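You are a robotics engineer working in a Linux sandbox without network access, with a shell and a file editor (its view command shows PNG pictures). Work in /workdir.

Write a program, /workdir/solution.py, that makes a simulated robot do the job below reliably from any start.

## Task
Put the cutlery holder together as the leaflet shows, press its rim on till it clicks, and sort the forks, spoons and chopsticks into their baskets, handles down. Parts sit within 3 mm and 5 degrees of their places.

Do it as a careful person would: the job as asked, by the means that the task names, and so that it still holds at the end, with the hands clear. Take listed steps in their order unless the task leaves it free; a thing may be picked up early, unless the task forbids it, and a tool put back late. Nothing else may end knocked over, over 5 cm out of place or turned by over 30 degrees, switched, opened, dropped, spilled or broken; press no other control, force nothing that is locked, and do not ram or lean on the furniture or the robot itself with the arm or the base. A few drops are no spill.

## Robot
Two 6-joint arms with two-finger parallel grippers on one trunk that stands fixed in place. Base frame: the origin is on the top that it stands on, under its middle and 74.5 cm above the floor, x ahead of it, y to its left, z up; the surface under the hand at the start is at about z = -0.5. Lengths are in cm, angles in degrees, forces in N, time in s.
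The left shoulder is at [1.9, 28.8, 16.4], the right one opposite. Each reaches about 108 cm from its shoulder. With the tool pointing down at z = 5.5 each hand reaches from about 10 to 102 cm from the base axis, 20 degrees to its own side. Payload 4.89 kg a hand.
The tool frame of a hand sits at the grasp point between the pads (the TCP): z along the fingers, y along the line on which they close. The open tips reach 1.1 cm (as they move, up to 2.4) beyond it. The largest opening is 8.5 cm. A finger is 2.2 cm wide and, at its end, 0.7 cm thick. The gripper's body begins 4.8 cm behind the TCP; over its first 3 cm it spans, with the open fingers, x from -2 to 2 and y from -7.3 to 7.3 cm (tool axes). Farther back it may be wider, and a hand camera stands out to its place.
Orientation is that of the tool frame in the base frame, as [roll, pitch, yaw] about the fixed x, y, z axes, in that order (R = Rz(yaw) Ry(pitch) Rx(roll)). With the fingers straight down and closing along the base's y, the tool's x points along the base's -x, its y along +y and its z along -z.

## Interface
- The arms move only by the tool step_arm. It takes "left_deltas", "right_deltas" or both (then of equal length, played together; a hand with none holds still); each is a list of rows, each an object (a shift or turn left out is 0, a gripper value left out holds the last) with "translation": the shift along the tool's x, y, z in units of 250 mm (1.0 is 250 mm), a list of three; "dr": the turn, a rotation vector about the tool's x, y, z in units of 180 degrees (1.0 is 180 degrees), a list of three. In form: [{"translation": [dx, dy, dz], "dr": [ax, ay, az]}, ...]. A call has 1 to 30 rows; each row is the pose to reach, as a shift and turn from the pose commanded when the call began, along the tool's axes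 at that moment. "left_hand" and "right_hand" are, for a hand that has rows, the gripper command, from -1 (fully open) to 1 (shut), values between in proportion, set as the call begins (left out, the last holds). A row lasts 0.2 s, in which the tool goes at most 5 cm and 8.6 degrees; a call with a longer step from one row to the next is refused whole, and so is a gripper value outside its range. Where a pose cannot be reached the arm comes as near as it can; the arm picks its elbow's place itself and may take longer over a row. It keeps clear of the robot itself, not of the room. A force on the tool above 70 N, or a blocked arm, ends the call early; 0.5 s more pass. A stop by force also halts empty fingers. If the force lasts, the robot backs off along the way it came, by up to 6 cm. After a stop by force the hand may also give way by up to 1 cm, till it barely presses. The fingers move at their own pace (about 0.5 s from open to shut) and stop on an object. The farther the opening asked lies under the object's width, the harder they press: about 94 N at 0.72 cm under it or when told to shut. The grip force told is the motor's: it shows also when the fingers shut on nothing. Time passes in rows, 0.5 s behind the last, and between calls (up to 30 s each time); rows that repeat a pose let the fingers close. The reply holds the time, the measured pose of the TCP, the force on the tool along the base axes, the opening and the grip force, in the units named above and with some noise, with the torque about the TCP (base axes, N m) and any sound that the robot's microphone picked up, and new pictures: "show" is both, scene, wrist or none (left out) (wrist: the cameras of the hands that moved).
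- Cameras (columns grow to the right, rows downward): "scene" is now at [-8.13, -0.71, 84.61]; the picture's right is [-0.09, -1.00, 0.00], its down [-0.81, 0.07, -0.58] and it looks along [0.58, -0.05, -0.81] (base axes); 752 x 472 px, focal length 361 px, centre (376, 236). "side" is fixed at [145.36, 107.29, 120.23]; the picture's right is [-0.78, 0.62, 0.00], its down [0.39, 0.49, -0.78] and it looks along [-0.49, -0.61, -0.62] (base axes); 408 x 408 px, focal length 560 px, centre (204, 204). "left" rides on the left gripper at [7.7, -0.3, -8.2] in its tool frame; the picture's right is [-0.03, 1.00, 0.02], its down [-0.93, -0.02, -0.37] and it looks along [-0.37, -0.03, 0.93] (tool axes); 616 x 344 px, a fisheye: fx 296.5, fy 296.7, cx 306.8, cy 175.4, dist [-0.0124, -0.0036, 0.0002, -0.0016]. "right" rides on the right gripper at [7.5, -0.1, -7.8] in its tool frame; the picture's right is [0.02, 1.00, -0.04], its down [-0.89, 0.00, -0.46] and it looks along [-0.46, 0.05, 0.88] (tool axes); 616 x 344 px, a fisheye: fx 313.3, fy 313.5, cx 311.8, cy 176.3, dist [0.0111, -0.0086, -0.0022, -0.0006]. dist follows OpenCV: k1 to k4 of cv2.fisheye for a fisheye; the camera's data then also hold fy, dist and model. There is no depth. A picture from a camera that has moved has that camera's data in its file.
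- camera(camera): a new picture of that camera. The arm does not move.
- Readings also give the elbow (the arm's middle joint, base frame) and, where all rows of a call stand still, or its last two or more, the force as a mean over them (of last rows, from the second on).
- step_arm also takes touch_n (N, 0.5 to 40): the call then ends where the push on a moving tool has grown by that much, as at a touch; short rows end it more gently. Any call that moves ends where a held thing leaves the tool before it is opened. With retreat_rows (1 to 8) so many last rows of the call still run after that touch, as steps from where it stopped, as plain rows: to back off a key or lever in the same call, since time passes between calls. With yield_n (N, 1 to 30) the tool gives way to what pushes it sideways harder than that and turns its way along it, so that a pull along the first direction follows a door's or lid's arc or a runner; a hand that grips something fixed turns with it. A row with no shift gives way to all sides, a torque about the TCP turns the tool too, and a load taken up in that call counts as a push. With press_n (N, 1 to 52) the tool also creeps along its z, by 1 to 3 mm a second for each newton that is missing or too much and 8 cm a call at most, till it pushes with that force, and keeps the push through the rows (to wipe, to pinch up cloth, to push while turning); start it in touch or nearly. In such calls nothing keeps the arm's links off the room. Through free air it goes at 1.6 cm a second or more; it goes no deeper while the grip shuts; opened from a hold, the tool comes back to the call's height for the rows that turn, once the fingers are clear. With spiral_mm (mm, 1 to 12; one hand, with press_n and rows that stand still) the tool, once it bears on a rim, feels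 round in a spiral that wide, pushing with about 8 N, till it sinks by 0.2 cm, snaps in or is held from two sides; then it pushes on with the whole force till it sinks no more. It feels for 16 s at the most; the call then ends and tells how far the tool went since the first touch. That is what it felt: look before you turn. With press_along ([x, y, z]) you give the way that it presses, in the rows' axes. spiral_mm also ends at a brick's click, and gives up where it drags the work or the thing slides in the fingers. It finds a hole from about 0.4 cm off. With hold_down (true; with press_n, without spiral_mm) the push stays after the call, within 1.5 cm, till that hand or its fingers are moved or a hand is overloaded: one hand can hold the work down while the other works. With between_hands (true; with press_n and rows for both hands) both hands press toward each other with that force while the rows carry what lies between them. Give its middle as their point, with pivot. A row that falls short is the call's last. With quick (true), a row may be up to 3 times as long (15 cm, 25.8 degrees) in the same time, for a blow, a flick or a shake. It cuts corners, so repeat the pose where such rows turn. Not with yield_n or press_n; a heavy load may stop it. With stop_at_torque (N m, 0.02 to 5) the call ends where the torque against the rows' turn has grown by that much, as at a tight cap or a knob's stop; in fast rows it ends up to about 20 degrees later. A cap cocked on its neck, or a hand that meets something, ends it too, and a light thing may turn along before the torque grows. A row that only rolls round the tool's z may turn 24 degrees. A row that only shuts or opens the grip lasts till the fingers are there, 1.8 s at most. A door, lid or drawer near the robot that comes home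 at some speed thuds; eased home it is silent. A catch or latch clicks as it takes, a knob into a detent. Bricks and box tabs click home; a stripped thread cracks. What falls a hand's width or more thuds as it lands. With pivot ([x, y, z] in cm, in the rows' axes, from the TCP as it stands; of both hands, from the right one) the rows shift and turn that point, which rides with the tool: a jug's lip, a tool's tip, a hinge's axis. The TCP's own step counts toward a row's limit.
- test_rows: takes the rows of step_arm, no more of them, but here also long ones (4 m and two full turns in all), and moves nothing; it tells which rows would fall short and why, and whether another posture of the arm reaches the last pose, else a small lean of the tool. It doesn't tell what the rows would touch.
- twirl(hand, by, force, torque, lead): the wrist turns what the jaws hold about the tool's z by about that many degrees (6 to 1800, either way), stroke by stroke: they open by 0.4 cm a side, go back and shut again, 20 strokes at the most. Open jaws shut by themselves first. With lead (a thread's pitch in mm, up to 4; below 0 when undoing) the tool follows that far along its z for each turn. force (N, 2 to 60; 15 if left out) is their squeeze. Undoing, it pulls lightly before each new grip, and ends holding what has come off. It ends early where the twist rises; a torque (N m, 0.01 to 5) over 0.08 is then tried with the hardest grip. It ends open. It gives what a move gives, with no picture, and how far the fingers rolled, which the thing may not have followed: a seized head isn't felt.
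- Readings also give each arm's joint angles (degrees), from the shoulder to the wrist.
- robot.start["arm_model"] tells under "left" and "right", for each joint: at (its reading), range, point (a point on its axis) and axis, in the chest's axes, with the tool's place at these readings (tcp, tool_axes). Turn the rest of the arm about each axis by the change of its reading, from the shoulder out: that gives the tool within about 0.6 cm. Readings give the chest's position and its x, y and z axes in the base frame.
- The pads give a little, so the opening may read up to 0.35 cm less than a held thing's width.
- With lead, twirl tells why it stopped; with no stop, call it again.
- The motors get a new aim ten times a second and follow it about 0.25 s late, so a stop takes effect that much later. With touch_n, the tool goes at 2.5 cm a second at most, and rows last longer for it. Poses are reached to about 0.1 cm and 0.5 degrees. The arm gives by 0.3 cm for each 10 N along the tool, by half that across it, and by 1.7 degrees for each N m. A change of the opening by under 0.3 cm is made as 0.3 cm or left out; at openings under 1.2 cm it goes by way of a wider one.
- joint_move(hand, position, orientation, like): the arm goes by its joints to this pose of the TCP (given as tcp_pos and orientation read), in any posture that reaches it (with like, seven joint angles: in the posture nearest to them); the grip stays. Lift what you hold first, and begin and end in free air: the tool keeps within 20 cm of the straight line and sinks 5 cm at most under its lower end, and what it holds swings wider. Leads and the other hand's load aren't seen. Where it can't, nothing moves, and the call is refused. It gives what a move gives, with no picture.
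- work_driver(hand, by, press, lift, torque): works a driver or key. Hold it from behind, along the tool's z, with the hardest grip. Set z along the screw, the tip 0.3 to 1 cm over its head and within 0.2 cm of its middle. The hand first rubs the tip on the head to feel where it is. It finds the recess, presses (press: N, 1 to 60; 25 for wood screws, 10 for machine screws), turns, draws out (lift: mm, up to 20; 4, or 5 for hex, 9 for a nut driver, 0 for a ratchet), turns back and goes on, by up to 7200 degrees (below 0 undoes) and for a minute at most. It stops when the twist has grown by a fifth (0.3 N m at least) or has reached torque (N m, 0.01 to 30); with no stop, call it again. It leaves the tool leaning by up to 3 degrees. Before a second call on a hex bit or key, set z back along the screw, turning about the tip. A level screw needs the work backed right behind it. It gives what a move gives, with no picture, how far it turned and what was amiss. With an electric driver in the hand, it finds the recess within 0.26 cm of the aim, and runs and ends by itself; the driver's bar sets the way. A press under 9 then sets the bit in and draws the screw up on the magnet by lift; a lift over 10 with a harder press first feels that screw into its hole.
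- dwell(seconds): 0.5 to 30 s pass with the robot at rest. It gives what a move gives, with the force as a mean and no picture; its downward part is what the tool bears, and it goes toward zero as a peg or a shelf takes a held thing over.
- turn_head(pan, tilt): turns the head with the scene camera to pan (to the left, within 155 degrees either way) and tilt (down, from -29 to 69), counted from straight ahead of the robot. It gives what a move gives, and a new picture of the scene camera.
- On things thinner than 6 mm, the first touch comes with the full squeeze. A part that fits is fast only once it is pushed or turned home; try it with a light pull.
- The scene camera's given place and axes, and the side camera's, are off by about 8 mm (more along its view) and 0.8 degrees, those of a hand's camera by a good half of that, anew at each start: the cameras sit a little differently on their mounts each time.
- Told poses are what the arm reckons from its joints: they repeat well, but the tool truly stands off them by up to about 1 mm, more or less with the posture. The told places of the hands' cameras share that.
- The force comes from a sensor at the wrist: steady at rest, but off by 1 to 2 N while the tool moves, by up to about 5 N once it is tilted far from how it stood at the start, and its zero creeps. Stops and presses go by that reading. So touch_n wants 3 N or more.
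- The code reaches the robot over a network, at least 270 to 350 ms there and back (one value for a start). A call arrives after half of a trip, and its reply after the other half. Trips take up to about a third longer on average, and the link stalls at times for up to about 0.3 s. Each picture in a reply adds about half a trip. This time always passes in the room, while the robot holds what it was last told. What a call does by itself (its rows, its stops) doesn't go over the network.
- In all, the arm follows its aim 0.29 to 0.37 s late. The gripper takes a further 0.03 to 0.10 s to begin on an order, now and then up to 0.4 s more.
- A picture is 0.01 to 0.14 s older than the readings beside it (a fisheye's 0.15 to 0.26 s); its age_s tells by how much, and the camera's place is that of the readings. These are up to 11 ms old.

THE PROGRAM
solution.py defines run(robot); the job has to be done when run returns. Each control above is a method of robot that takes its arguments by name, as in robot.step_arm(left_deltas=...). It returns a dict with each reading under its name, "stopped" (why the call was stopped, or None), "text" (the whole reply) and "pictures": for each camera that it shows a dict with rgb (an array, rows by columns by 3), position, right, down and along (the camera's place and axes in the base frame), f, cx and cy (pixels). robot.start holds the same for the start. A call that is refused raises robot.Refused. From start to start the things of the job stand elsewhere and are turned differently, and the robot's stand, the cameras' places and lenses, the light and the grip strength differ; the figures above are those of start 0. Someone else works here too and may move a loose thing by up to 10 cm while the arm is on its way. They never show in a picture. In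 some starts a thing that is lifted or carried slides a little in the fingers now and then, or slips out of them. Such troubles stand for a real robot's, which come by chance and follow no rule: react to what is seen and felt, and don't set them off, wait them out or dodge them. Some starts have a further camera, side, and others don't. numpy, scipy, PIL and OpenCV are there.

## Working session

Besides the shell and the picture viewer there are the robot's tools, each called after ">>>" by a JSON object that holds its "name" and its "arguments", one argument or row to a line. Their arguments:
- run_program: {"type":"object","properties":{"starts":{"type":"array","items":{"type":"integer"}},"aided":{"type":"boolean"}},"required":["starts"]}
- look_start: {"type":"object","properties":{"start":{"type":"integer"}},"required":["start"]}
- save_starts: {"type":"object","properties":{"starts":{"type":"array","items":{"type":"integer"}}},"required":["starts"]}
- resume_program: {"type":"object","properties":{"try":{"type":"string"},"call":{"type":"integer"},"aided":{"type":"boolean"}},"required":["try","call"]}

Start 0 reads:
clock: 0.0
left_tcp_pos: [54.6, 12.94, 28.56]
left_orientation: [180.0, 0.0, -179.9]
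left_contact_force: [0.0, 0.0, 0.0]
left_moment: [0.0, 0.0, 0.0]
left_width: 8.53
left_grip_force: 0.0
left_joint angles: [17.2, 8.5, 0.0, 89.9, 98.3, 90.0, 17.3]
left_elbow: [11.69, 39.5, 58.39]
right_tcp_pos: [56.17, -30.92, 28.9]
right_orientation: [180.0, 0.0, -179.9]
right_contact_force: [0.0, 0.0, 0.0]
right_moment: [0.0, 0.0, 0.0]
right_width: 8.53
right_grip_force: 0.1
right_joint angles: [-2.7, 1.1, 0.0, 97.4, 98.5, 90.0, -2.7]
right_elbow: [6.8, -41.32, 58.9]
chest position: [-0.02, -0.02, 16.41]
chest axes: [[1.0, 0.0005, 0.0], [-0.0005, 1.0, 0.0], [0.0, 0.0, 1.0]]
head pan, tilt: [-5.2, 54.3]
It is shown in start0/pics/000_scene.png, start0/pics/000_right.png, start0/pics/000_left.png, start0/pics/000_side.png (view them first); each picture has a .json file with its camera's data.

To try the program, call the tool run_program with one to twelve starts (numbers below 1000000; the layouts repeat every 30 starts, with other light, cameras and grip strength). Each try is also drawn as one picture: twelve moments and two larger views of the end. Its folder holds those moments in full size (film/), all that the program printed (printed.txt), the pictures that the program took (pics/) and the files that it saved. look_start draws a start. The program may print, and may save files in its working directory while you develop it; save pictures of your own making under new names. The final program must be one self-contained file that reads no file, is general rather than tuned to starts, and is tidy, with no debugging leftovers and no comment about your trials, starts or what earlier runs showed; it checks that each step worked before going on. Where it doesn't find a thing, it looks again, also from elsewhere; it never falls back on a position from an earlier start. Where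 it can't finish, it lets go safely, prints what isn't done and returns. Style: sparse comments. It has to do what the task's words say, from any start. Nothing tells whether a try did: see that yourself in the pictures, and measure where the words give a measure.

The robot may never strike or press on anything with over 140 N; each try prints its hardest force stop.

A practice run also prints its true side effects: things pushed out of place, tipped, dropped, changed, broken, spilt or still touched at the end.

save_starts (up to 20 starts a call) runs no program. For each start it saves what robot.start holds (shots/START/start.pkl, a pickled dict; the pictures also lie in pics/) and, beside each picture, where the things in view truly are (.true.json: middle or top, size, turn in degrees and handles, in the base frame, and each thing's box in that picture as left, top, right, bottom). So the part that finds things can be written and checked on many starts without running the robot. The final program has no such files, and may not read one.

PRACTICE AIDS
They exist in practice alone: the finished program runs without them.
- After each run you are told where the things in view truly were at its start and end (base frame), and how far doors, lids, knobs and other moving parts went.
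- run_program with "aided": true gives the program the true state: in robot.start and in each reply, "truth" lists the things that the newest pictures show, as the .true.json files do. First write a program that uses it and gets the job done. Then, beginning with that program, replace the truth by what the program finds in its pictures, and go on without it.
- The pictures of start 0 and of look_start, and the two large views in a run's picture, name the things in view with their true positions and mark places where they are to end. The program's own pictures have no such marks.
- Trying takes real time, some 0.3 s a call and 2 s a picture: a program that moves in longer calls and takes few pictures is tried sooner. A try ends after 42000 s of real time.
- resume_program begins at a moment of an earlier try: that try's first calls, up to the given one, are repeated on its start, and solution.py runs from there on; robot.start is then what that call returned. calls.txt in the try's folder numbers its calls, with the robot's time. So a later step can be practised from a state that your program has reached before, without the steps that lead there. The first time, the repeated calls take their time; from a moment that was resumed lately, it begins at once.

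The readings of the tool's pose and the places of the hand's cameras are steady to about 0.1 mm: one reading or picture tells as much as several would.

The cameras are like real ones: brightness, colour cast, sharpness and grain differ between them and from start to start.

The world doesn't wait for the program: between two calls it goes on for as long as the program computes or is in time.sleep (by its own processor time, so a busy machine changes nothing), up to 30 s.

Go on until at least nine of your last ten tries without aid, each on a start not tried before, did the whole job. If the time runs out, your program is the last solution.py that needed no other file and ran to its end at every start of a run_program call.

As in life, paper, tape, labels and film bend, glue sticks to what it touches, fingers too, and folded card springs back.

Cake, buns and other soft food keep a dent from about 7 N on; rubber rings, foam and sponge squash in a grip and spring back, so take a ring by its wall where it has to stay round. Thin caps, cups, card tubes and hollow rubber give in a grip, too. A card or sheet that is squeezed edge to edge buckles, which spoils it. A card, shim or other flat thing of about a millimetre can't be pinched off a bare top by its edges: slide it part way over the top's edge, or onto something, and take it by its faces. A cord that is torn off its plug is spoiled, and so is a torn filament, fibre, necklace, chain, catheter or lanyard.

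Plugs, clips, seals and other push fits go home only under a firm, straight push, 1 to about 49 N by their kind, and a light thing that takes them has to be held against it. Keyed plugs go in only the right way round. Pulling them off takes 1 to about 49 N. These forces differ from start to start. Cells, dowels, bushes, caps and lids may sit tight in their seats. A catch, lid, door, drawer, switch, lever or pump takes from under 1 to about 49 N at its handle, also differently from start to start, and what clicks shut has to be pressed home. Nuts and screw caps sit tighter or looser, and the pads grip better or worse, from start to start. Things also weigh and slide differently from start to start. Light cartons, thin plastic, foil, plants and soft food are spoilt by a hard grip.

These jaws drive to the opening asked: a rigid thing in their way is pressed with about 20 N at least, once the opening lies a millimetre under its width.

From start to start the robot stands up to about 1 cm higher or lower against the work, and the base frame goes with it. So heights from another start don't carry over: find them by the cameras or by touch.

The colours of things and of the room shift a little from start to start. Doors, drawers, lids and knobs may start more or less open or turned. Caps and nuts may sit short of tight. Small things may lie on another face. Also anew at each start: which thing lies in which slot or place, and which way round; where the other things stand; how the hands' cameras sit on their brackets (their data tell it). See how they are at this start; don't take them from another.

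```bash
cd /workdir; ls -laR . | head -50; nproc; free -g; python3 -V
```

```text
.:
total 16
drwxr-xr-x  4 agent agent 4096 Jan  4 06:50 .
drwxr-xr-x 22 root  root  4096 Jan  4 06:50 ..
drwxr-xr-x  2 agent agent 4096 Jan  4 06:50 pics
drwxr-xr-x  3 agent agent 4096 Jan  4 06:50 start0

./pics:
total 8
drwxr-xr-x 2 agent agent 4096 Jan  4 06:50 .
drwxr-xr-x 4 agent agent 4096 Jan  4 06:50 ..

./start0:
total 12
drwxr-xr-x 3 agent agent 4096 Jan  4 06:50 .
drwxr-xr-x 4 agent agent 4096 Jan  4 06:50 ..
drwxr-xr-x 2 agent agent 4096 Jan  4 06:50 pics

./start0/pics:
total 1432
drwxr-xr-x 2 agent agent   4096 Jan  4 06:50 .
drwxr-xr-x 3 agent agent   4096 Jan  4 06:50 ..
-rw-r--r-- 1 agent agent    274 Jan  1  1970 000_left.json
-rw-r--r-- 1 agent agent 300554 Jan  1  1970 000_left.png
-rw-r--r-- 1 agent agent    272 Jan  1  1970 000_right.json
-rw-r--r-- 1 agent agent 314012 Jan  1  1970 000_right.png
-rw-r--r-- 1 agent agent    194 Jan  1  1970 000_scene.json
-rw-r--r-- 1 agent agent 551414 Jan  1  1970 000_scene.png
-rw-r--r-- 1 agent agent    197 Jan  1  1970 000_side.json
-rw-r--r-- 1 agent agent 267085 Jan  1  1970 000_side.png
2
               total        used        free      shared  buff/cache   available
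Mem:               3           0           3           0           0           3
Swap:              0           0           0
Python 3.13.15
```

View /workdir/start0/pics/000_scene.png

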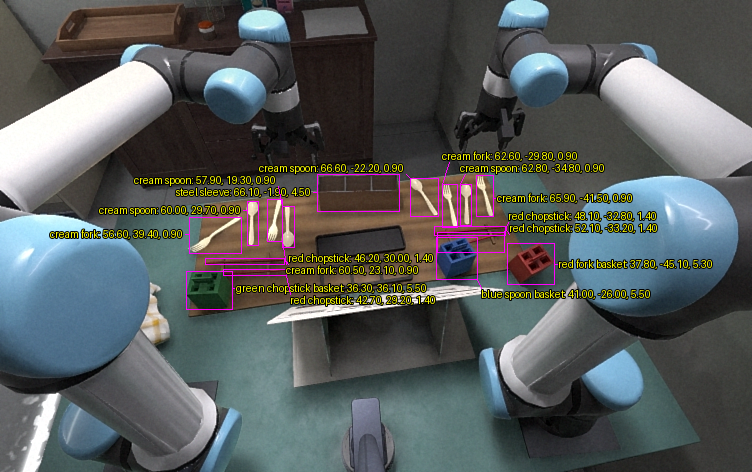

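View /workdir/start0/pics/000_right.png

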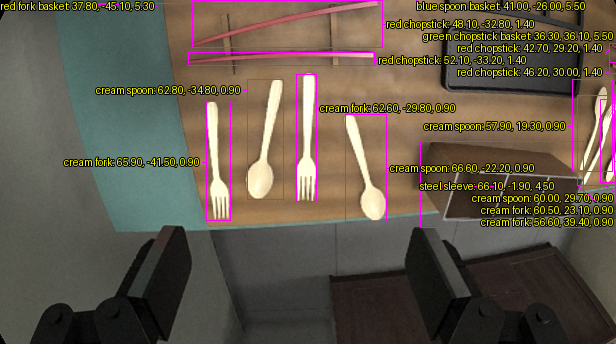

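View /workdir/start0/pics/000_left.png

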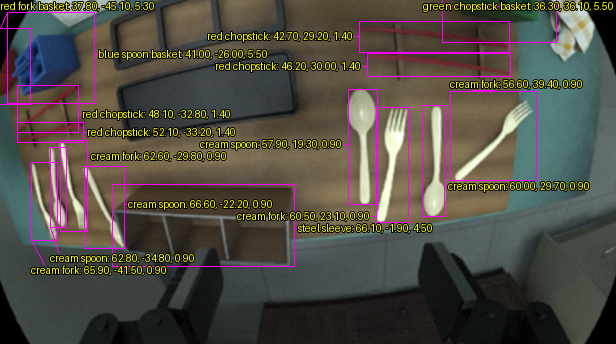

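View /workdir/start0/pics/000_side.png

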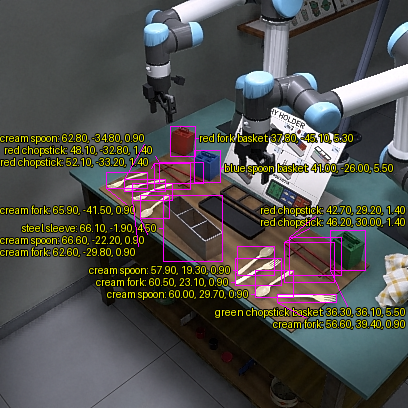

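>>> {"name": "save_starts", "arguments": {
  "starts": [0,1,2,3,4,5,6,7,8,9,10,11,12,13,14,15,16,17,18,19]
}}

```text
shots/0: start.pkl, pics/000_scene.true.json, pics/000_right.true.json, pics/000_left.true.json, pics/000_side.true.json
shots/1: start.pkl, pics/000_scene.true.json, pics/000_right.true.json, pics/000_left.true.json, pics/000_side.true.json
shots/2: start.pkl, pics/000_scene.true.json, pics/000_right.true.json, pics/000_left.true.json, pics/000_side.true.json
shots/3: start.pkl, pics/000_scene.true.json, pics/000_right.true.json, pics/000_left.true.json, pics/000_side.true.json
shots/4: start.pkl, pics/000_scene.true.json, pics/000_right.true.json, pics/000_left.true.json, pics/000_side.true.json
shots/5: start.pkl, pics/000_scene.true.json, pics/000_right.true.json, pics/000_left.true.json, pics/000_side.true.json
shots/6: start.pkl, pics/000_scene.true.json, pics/000_right.true.json, pics/000_left.true.json, pics/000_side.true.json
shots/7: start.pkl, pics/000_scene.true.json, pics/000_right.true.json, pics/000_left.true.json, pics/000_side.true.json
shots/8: start.pkl, pics/000_scene.true.json, pics/000_right.true.json, pics/000_left.true.json, pics/000_side.true.json
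shots/9: start.pkl, pics/000_scene.true.json, pics/000_right.true.json, pics/000_left.true.json, pics/000_side.true.json
shots/10: start.pkl, pics/000_scene.true.json, pics/000_right.true.json, pics/000_left.true.json, pics/000_side.true.json
shots/11: start.pkl, pics/000_scene.true.json, pics/000_right.true.json, pics/000_left.true.json, pics/000_side.true.json
shots/12: start.pkl, pics/000_scene.true.json, pics/000_right.true.json, pics/000_left.true.json, pics/000_side.true.json
shots/13: start.pkl, pics/000_scene.true.json, pics/000_right.true.json, pics/000_left.true.json, pics/000_side.true.json
shots/14: start.pkl, pics/000_scene.true.json, pics/000_right.true.json, pics/000_left.true.json, pics/000_side.true.json
shots/15: start.pkl, pics/000_scene.true.json, pics/000_right.true.json, pics/000_left.true.json, pics/000_side.true.json
shots/16: start.pkl, pics/000_scene.true.json, pics/000_right.true.json, pics/000_left.true.json, pics/000_side.true.json
shots/17: start.pkl, pics/000_scene.true.json, pics/000_right.true.json, pics/000_left.true.json, pics/000_side.true.json
shots/18: start.pkl, pics/000_scene.true.json, pics/000_right.true.json, pics/000_left.true.json, pics/000_side.true.json
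shots/19: start.pkl, pics/000_scene.true.json, pics/000_right.true.json, pics/000_left.true.json, pics/000_side.true.json
```

```bash
cd /workdir; cat start0/pics/*.json; ls -R shots | head -40
```

```text
{"position": [46.96, 12.69, 36.7], "right": [0.0284, 0.9995, -0.0155], "down": [0.9267, -0.0205, 0.3754], "along": [0.3749, -0.0251, -0.9267], "f": 296.5, "cx": 306.8, "cy": 175.4, "fy": 296.7, "dist": [-0.0124, -0.0036, 0.0002, -0.0016], "model": "fisheye", "age_s": 0.218}{"position": [48.57, -30.99, 36.53], "right": [-0.0252, 0.9988, 0.0437], "down": [0.8857, 0.002, 0.4644], "along": [0.4637, 0.0504, -0.8845], "f": 313.3, "cx": 311.8, "cy": 176.3, "fy": 313.5, "dist": [0.0111, -0.0086, -0.0022, -0.0006], "model": "fisheye", "age_s": 0.17}{"position": [-8.13, -0.71, 84.61], "right": [-0.0897, -0.996, 0.0], "down": [-0.8085, 0.0728, -0.584], "along": [0.5816, -0.0524, -0.8118], "f": 361.4, "cx": 376.0, "cy": 236.0, "age_s": 0.034}{"position": [145.36, 107.29, 120.23], "right": [-0.7808, 0.6248, 0.0], "down": [0.3898, 0.487, -0.7816], "along": [-0.4884, -0.6102, -0.6238], "f": 560.5, "cx": 204.0, "cy": 204.0, "age_s": 0.038}shots:
0
1
10
11
12
13
14
15
16
17
18
19
2
3
4
5
6
7
8
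9

shots/0:
pics
start.pkl

shots/0/pics:
000_left.json
000_left.png
000_left.true.json
000_right.json
000_right.png
000_right.true.json
000_scene.json
000_scene.png
000_scene.true.json
000_side.json
000_side.png
000_side.true.json
```

```bash
cd /workdir; cat shots/0/pics/000_scene.true.json; echo; python3 -c "
import pickle
d=pickle.load(open('shots/0/start.pkl','rb'))
for k,v in d.items():
    if k=='pictures':
        for c,p in v.items(): print(c,{a:(b if a!='rgb' else b.shape) for a,b in p.items()})
    else: print(repr(k),v)
"; ls shots/*/pics/000_side.png; pip list 2>/dev/null
```

```text
{"time_s": 0.0, "things": [{"name": "steel sleeve", "centre": [66.1, -1.9, 4.5], "size": [23.4, 6.8, 8.4], "yaw": -92.0, "tilt": 0, "foot_top_z": [0.3, 8.7], "box": [317, 174, 399, 211]}, {"name": "green chopstick basket", "centre": [36.3, 36.1, 5.5], "size": [7.2, 6.0, 10.4], "yaw": 89.0, "tilt": 0, "foot_top_z": [0.3, 10.7], "box": [186, 271, 232, 309]}, {"name": "red chopstick", "centre": [52.1, -33.2, 1.4], "size": [21.0, 0.7, 0.7], "yaw": -88.0, "tilt": 0, "foot_top_z": [1.0, 1.8], "box": [434, 226, 505, 235]}, {"name": "red chopstick", "centre": [48.1, -32.8, 1.4], "size": [21.0, 0.7, 0.7], "yaw": -77.0, "tilt": 0, "foot_top_z": [1.0, 1.8], "box": [437, 232, 504, 252]}, {"name": "red chopstick", "centre": [46.2, 30.0, 1.4], "size": [21.0, 0.7, 0.7], "yaw": 88.0, "tilt": 0, "foot_top_z": [1.0, 1.8], "box": [205, 258, 284, 264]}, {"name": "red chopstick", "centre": [42.7, 29.2, 1.4], "size": [21.0, 0.7, 0.7], "yaw": -90.0, "tilt": 0, "foot_top_z": [1.0, 1.8], "box": [223, 269, 286, 275]}, {"name": "blue spoon basket", "centre": [41.0, -26.0, 5.5], "size": [7.2, 6.0, 10.4], "yaw": 106.0, "tilt": 0, "foot_top_z": [0.3, 10.7], "box": [436, 237, 477, 279]}, {"name": "cream spoon",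 "centre": [62.8, -34.8, 0.9], "size": [15.7, 3.4, 1.2], "yaw": -11.0, "tilt": 0, "foot_top_z": [0.3, 1.6], "box": [460, 184, 471, 225]}, {"name": "cream spoon", "centre": [66.6, -22.2, 0.9], "size": [15.7, 3.4, 1.2], "yaw": 20.0, "tilt": 0, "foot_top_z": [0.3, 1.6], "box": [410, 178, 438, 216]}, {"name": "cream spoon", "centre": [57.9, 19.3, 0.9], "size": [15.7, 3.4, 1.2], "yaw": -175.0, "tilt": 0, "foot_top_z": [0.3, 1.6], "box": [282, 206, 294, 247]}, {"name": "cream spoon", "centre": [60.0, 29.7, 0.9], "size": [15.7, 3.4, 1.2], "yaw": 4.0, "tilt": 0, "foot_top_z": [0.3, 1.6], "box": [247, 201, 258, 245]}, {"name": "red fork basket", "centre": [37.8, -45.1, 5.3], "size": [7.2, 6.0, 10.4], "yaw": 112.0, "tilt": 11, "foot_top_z": [-0.5, 11.2], "box": [507, 243, 554, 284]}, {"name": "cream fork", "centre": [65.9, -41.5, 0.9], "size": [16.4, 2.5, 1.2], "yaw": -1.0, "tilt": 0, "foot_top_z": [0.3, 1.5], "box": [476, 175, 493, 216]}, {"name": "cream fork", "centre": [62.6, -29.8, 0.9], "size": [16.4, 2.5, 1.2], "yaw": 0.0, "tilt": 0, "foot_top_z": [0.3, 1.5], "box": [442, 184, 457, 227]}, {"name": "cream fork", "centre": [60.5, 23.1, 0.9], "size": [16.4, 2.5, 1.2], "yaw": 175.0, "tilt": 0, "foot_top_z": [0.3, 1.5], "box": [267, 199, 282, 241]}, {"name": "cream fork", "centre": [56.6, 39.4, 0.9], "size": [16.4, 2.5, 1.2], "yaw": 136.0, "tilt": 0, "foot_top_z": [0.3, 1.5], "box": [189, 217, 241, 253]}]}
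'stopped' None
'text' clock: 0.0
left_tcp_pos: [54.6, 12.94, 28.56]
left_orientation: [180.0, 0.0, -179.9]
left_contact_force: [0.0, 0.0, 0.0]
left_moment: [0.0, 0.0, 0.0]
left_width: 8.53
left_grip_force: 0.0
left_joint angles: [17.2, 8.5, 0.0, 89.9, 98.3, 90.0, 17.3]
left_elbow: [11.69, 39.5, 58.39]
right_tcp_pos: [56.17, -30.92, 28.9]
right_orientation: [180.0, 0.0, -179.9]
right_contact_force: [0.0, 0.0, 0.0]
right_moment: [0.0, 0.0, 0.0]
right_width: 8.53
right_grip_force: 0.1
right_joint angles: [-2.7, 1.1, 0.0, 97.4, 98.5, 90.0, -2.7]
right_elbow: [6.8, -41.32, 58.9]
chest position: [-0.02, -0.02, 16.41]
chest axes: [[1.0, 0.0005, 0.0], [-0.0005, 1.0, 0.0], [0.0, 0.0, 1.0]]
head pan, tilt: [-5.2, 54.3]
'clock' 0.0
'left_tcp_pos' [54.6, 12.94, 28.56]
'left_orientation' [180.0, 0.0, -179.9]
'left_contact_force' [0.0, 0.0, 0.0]
'left_moment' [0.0, 0.0, 0.0]
'left_width' 8.53
'left_grip_force' 0.0
'left_joint angles' [17.2, 8.5, 0.0, 89.9, 98.3, 90.0, 17.3]
'left_elbow' [11.69, 39.5, 58.39]
'right_tcp_pos' [56.17, -30.92, 28.9]
'right_orientation' [180.0, 0.0, -179.9]
'right_contact_force' [0.0, 0.0, 0.0]
'right_moment' [0.0, 0.0, 0.0]
'right_width' 8.53
'right_grip_force' 0.1
'right_joint angles' [-2.7, 1.1, 0.0, 97.4, 98.5, 90.0, -2.7]
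'right_elbow' [6.8, -41.32, 58.9]
'chest position' [-0.02, -0.02, 16.41]
'chest axes' [[1.0, 0.0005, 0.0], [-0.0005, 1.0, 0.0], [0.0, 0.0, 1.0]]
'head pan, tilt' [-5.2, 54.3]
scene {'position': array([-8.13, -0.71, 84.61]), 'right': array([-0.0897, -0.996 ,  0.    ]), 'down': array([-0.8085,  0.0728, -0.584 ]), 'along': array([ 0.5816, -0.0524, -0.8118]), 'f': 361.4, 'cx': 376.0, 'cy': 236.0, 'age_s': 0.034, 'rgb': (472, 752, 3)}
right {'position': array([ 48.57, -30.99,  36.53]), 'right': array([-0.0252,  0.9988,  0.0437]), 'down': array([0.8857, 0.002 , 0.4644]), 'along': array([ 0.4637,  0.0504, -0.8845]), 'f': 313.3, 'cx': 311.8, 'cy': 176.3, 'fy': 313.5, 'dist': array([ 0.0111, -0.0086, -0.0022, -0.0006]), 'model': 'fisheye', 'age_s': 0.17, 'rgb': (344, 616, 3)}
left {'position': array([46.96, 12.69, 36.7 ]), 'right': array([ 0.0284,  0.9995, -0.0155]), 'down': array([ 0.9267, -0.0205,  0.3754]), 'along': array([ 0.3749, -0.0251, -0.9267]), 'f': 296.5, 'cx': 306.8, 'cy': 175.4, 'fy': 296.7, 'dist': array([-0.0124, -0.0036,  0.0002, -0.0016]), 'model': 'fisheye', 'age_s': 0.218, 'rgb': (344, 616, 3)}
side {'position': array([145.36, 107.29, 120.23]), 'right': array([-0.7808,  0.6248,  0.    ]), 'down': array([ 0.3898,  0.487 , -0.7816]), 'along': array([-0.4884, -0.6102, -0.6238]), 'f': 560.5, 'cx': 204.0, 'cy': 204.0, 'age_s': 0.038, 'rgb': (408, 408, 3)}
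'arm_model' {'left': {'at': [17.21, 8.45, 0.0, 89.88, 98.3, 89.99, 17.25], 'range': [[-170.0, 170.0], [-95.0, 112.0], [0.0, 0.0], [2.0, 164.0], [-66.0, 273.0], [-170.0, 170.0], [-175.0, 175.0]], 'point': [[6.0, 42.0, 0.0], [1.92, 28.82, 0.0], [1.92, 28.82, 0.0], [11.76, 39.48, 42.04], [48.81, 28.0, 36.36], [45.05, 15.87, 36.36], [54.6, 12.91, 26.35]], 'axis': [[0.0, 0.0, -1.0], [0.2959, 0.9552, 0.0], [0.0, 0.0, 0.0], [0.2959, 0.9552, 0.0], [-0.2959, -0.9552, 0.0], [0.9552, -0.2959, -0.0006], [0.0006, 0.0, 1.0]], 'slides': [False, False, False, False, False, False, False], 'tcp': [54.59, 12.91, 12.15], 'tool_axes': [[-1.0, -0.0006, 0.0006], [-0.0006, 1.0, 0.0], [-0.0006, 0.0, -1.0]]}, 'right': {'at': [-2.72, 1.07, 0.0, 97.44, 98.53, 89.96, -2.74], 'range': [[-170.0, 170.0], [-95.0, 112.0], [0.0, 0.0], [2.0, 164.0], [-66.0, 273.0], [-170.0, 170.0], [-175.0, 175.0]], 'point': [[6.0, -42.0, 0.0], [6.65, -28.22, 0.0], [6.65, -28.22, 0.0], [6.83, -41.34, 42.5], [45.55, -43.18, 36.7], [46.15, -30.49, 36.7], [56.15, -30.96, 26.7]], 'axis': [[0.0, 0.0, 1.0], [0.0474, 0.9989, 0.0], [0.0, 0.0, 0.0], [0.0474, 0.9989, 0.0], [-0.0474, -0.9989, 0.0], [-0.9989, 0.0474, -0.0004], [0.0004, 0.0006, -1.0]], 'slides': [False, False, False, False, False, False, False], 'tcp': [56.15, -30.95, 12.5], 'tool_axes': [[-1.0, -0.0004, -0.0004], [-0.0004, 1.0, 0.0006], [0.0004, 0.0006, -1.0]]}}
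shots/0/pics/000_side.png
shots/1/pics/000_side.png
shots/10/pics/000_side.png
shots/11/pics/000_side.png
shots/12/pics/000_side.png
shots/13/pics/000_side.png
shots/14/pics/000_side.png
shots/15/pics/000_side.png
shots/16/pics/000_side.png
shots/17/pics/000_side.png
shots/18/pics/000_side.png
shots/19/pics/000_side.png
shots/2/pics/000_side.png
shots/3/pics/000_side.png
shots/4/pics/000_side.png
shots/5/pics/000_side.png
shots/6/pics/000_side.png
shots/7/pics/000_side.png
shots/8/pics/000_side.png
shots/9/pics/000_side.png
```

>>> {"name": "save_starts", "arguments": {
  "starts": [20,21,22,23,24,25,26,27,28,29]
}}

```text
shots/20: start.pkl, pics/000_scene.true.json, pics/000_right.true.json, pics/000_left.true.json, pics/000_side.true.json
shots/21: start.pkl, pics/000_scene.true.json, pics/000_right.true.json, pics/000_left.true.json, pics/000_side.true.json
shots/22: start.pkl, pics/000_scene.true.json, pics/000_right.true.json, pics/000_left.true.json, pics/000_side.true.json
shots/23: start.pkl, pics/000_scene.true.json, pics/000_right.true.json, pics/000_left.true.json, pics/000_side.true.json
shots/24: start.pkl, pics/000_scene.true.json, pics/000_right.true.json, pics/000_left.true.json, pics/000_side.true.json
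shots/25: start.pkl, pics/000_scene.true.json, pics/000_right.true.json, pics/000_left.true.json, pics/000_side.true.json
shots/26: start.pkl, pics/000_scene.true.json, pics/000_right.true.json, pics/000_left.true.json, pics/000_side.true.json
shots/27: start.pkl, pics/000_scene.true.json, pics/000_right.true.json, pics/000_left.true.json, pics/000_side.true.json
shots/28: start.pkl, pics/000_scene.true.json, pics/000_right.true.json, pics/000_left.true.json, pics/000_side.true.json
shots/29: start.pkl, pics/000_scene.true.json, pics/000_right.true.json, pics/000_left.true.json, pics/000_side.true.json
```

```bash
cd /workdir; mkdir -p v; python3 -c "
import cv2,numpy as np
im=cv2.imread('shots/0/pics/000_scene.png')
cv2.imwrite('v/a.png',cv2.resize(im[140:400,150:600],None,fx=3,fy=3,interpolation=cv2.INTER_CUBIC))
ims=[cv2.resize(cv2.imread(f'shots/{i}/pics/000_side.png')[80:340,80:400],None,fx=2,fy=2,interpolation=cv2.INTER_CUBIC) for i in range(6)]
cv2.imwrite('v/b.png',np.vstack([np.hstack(ims[:3]),np.hstack(ims[3:])]))
ims=[cv2.imread(f'shots/{i}/pics/000_scene.png')[110:380,130:620] for i in range(30)]
for k in range(2):
  cv2.imwrite(f'v/c{k}.png',np.vstack([np.hstack(ims[15*k+3*j:15*k+3*j+3]) for j in range(5)]))
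import scipy; print(cv2.__version__,np.__version__,scipy.__version__)
"
```

```text
4.12.0 2.3.5 1.16.1
```

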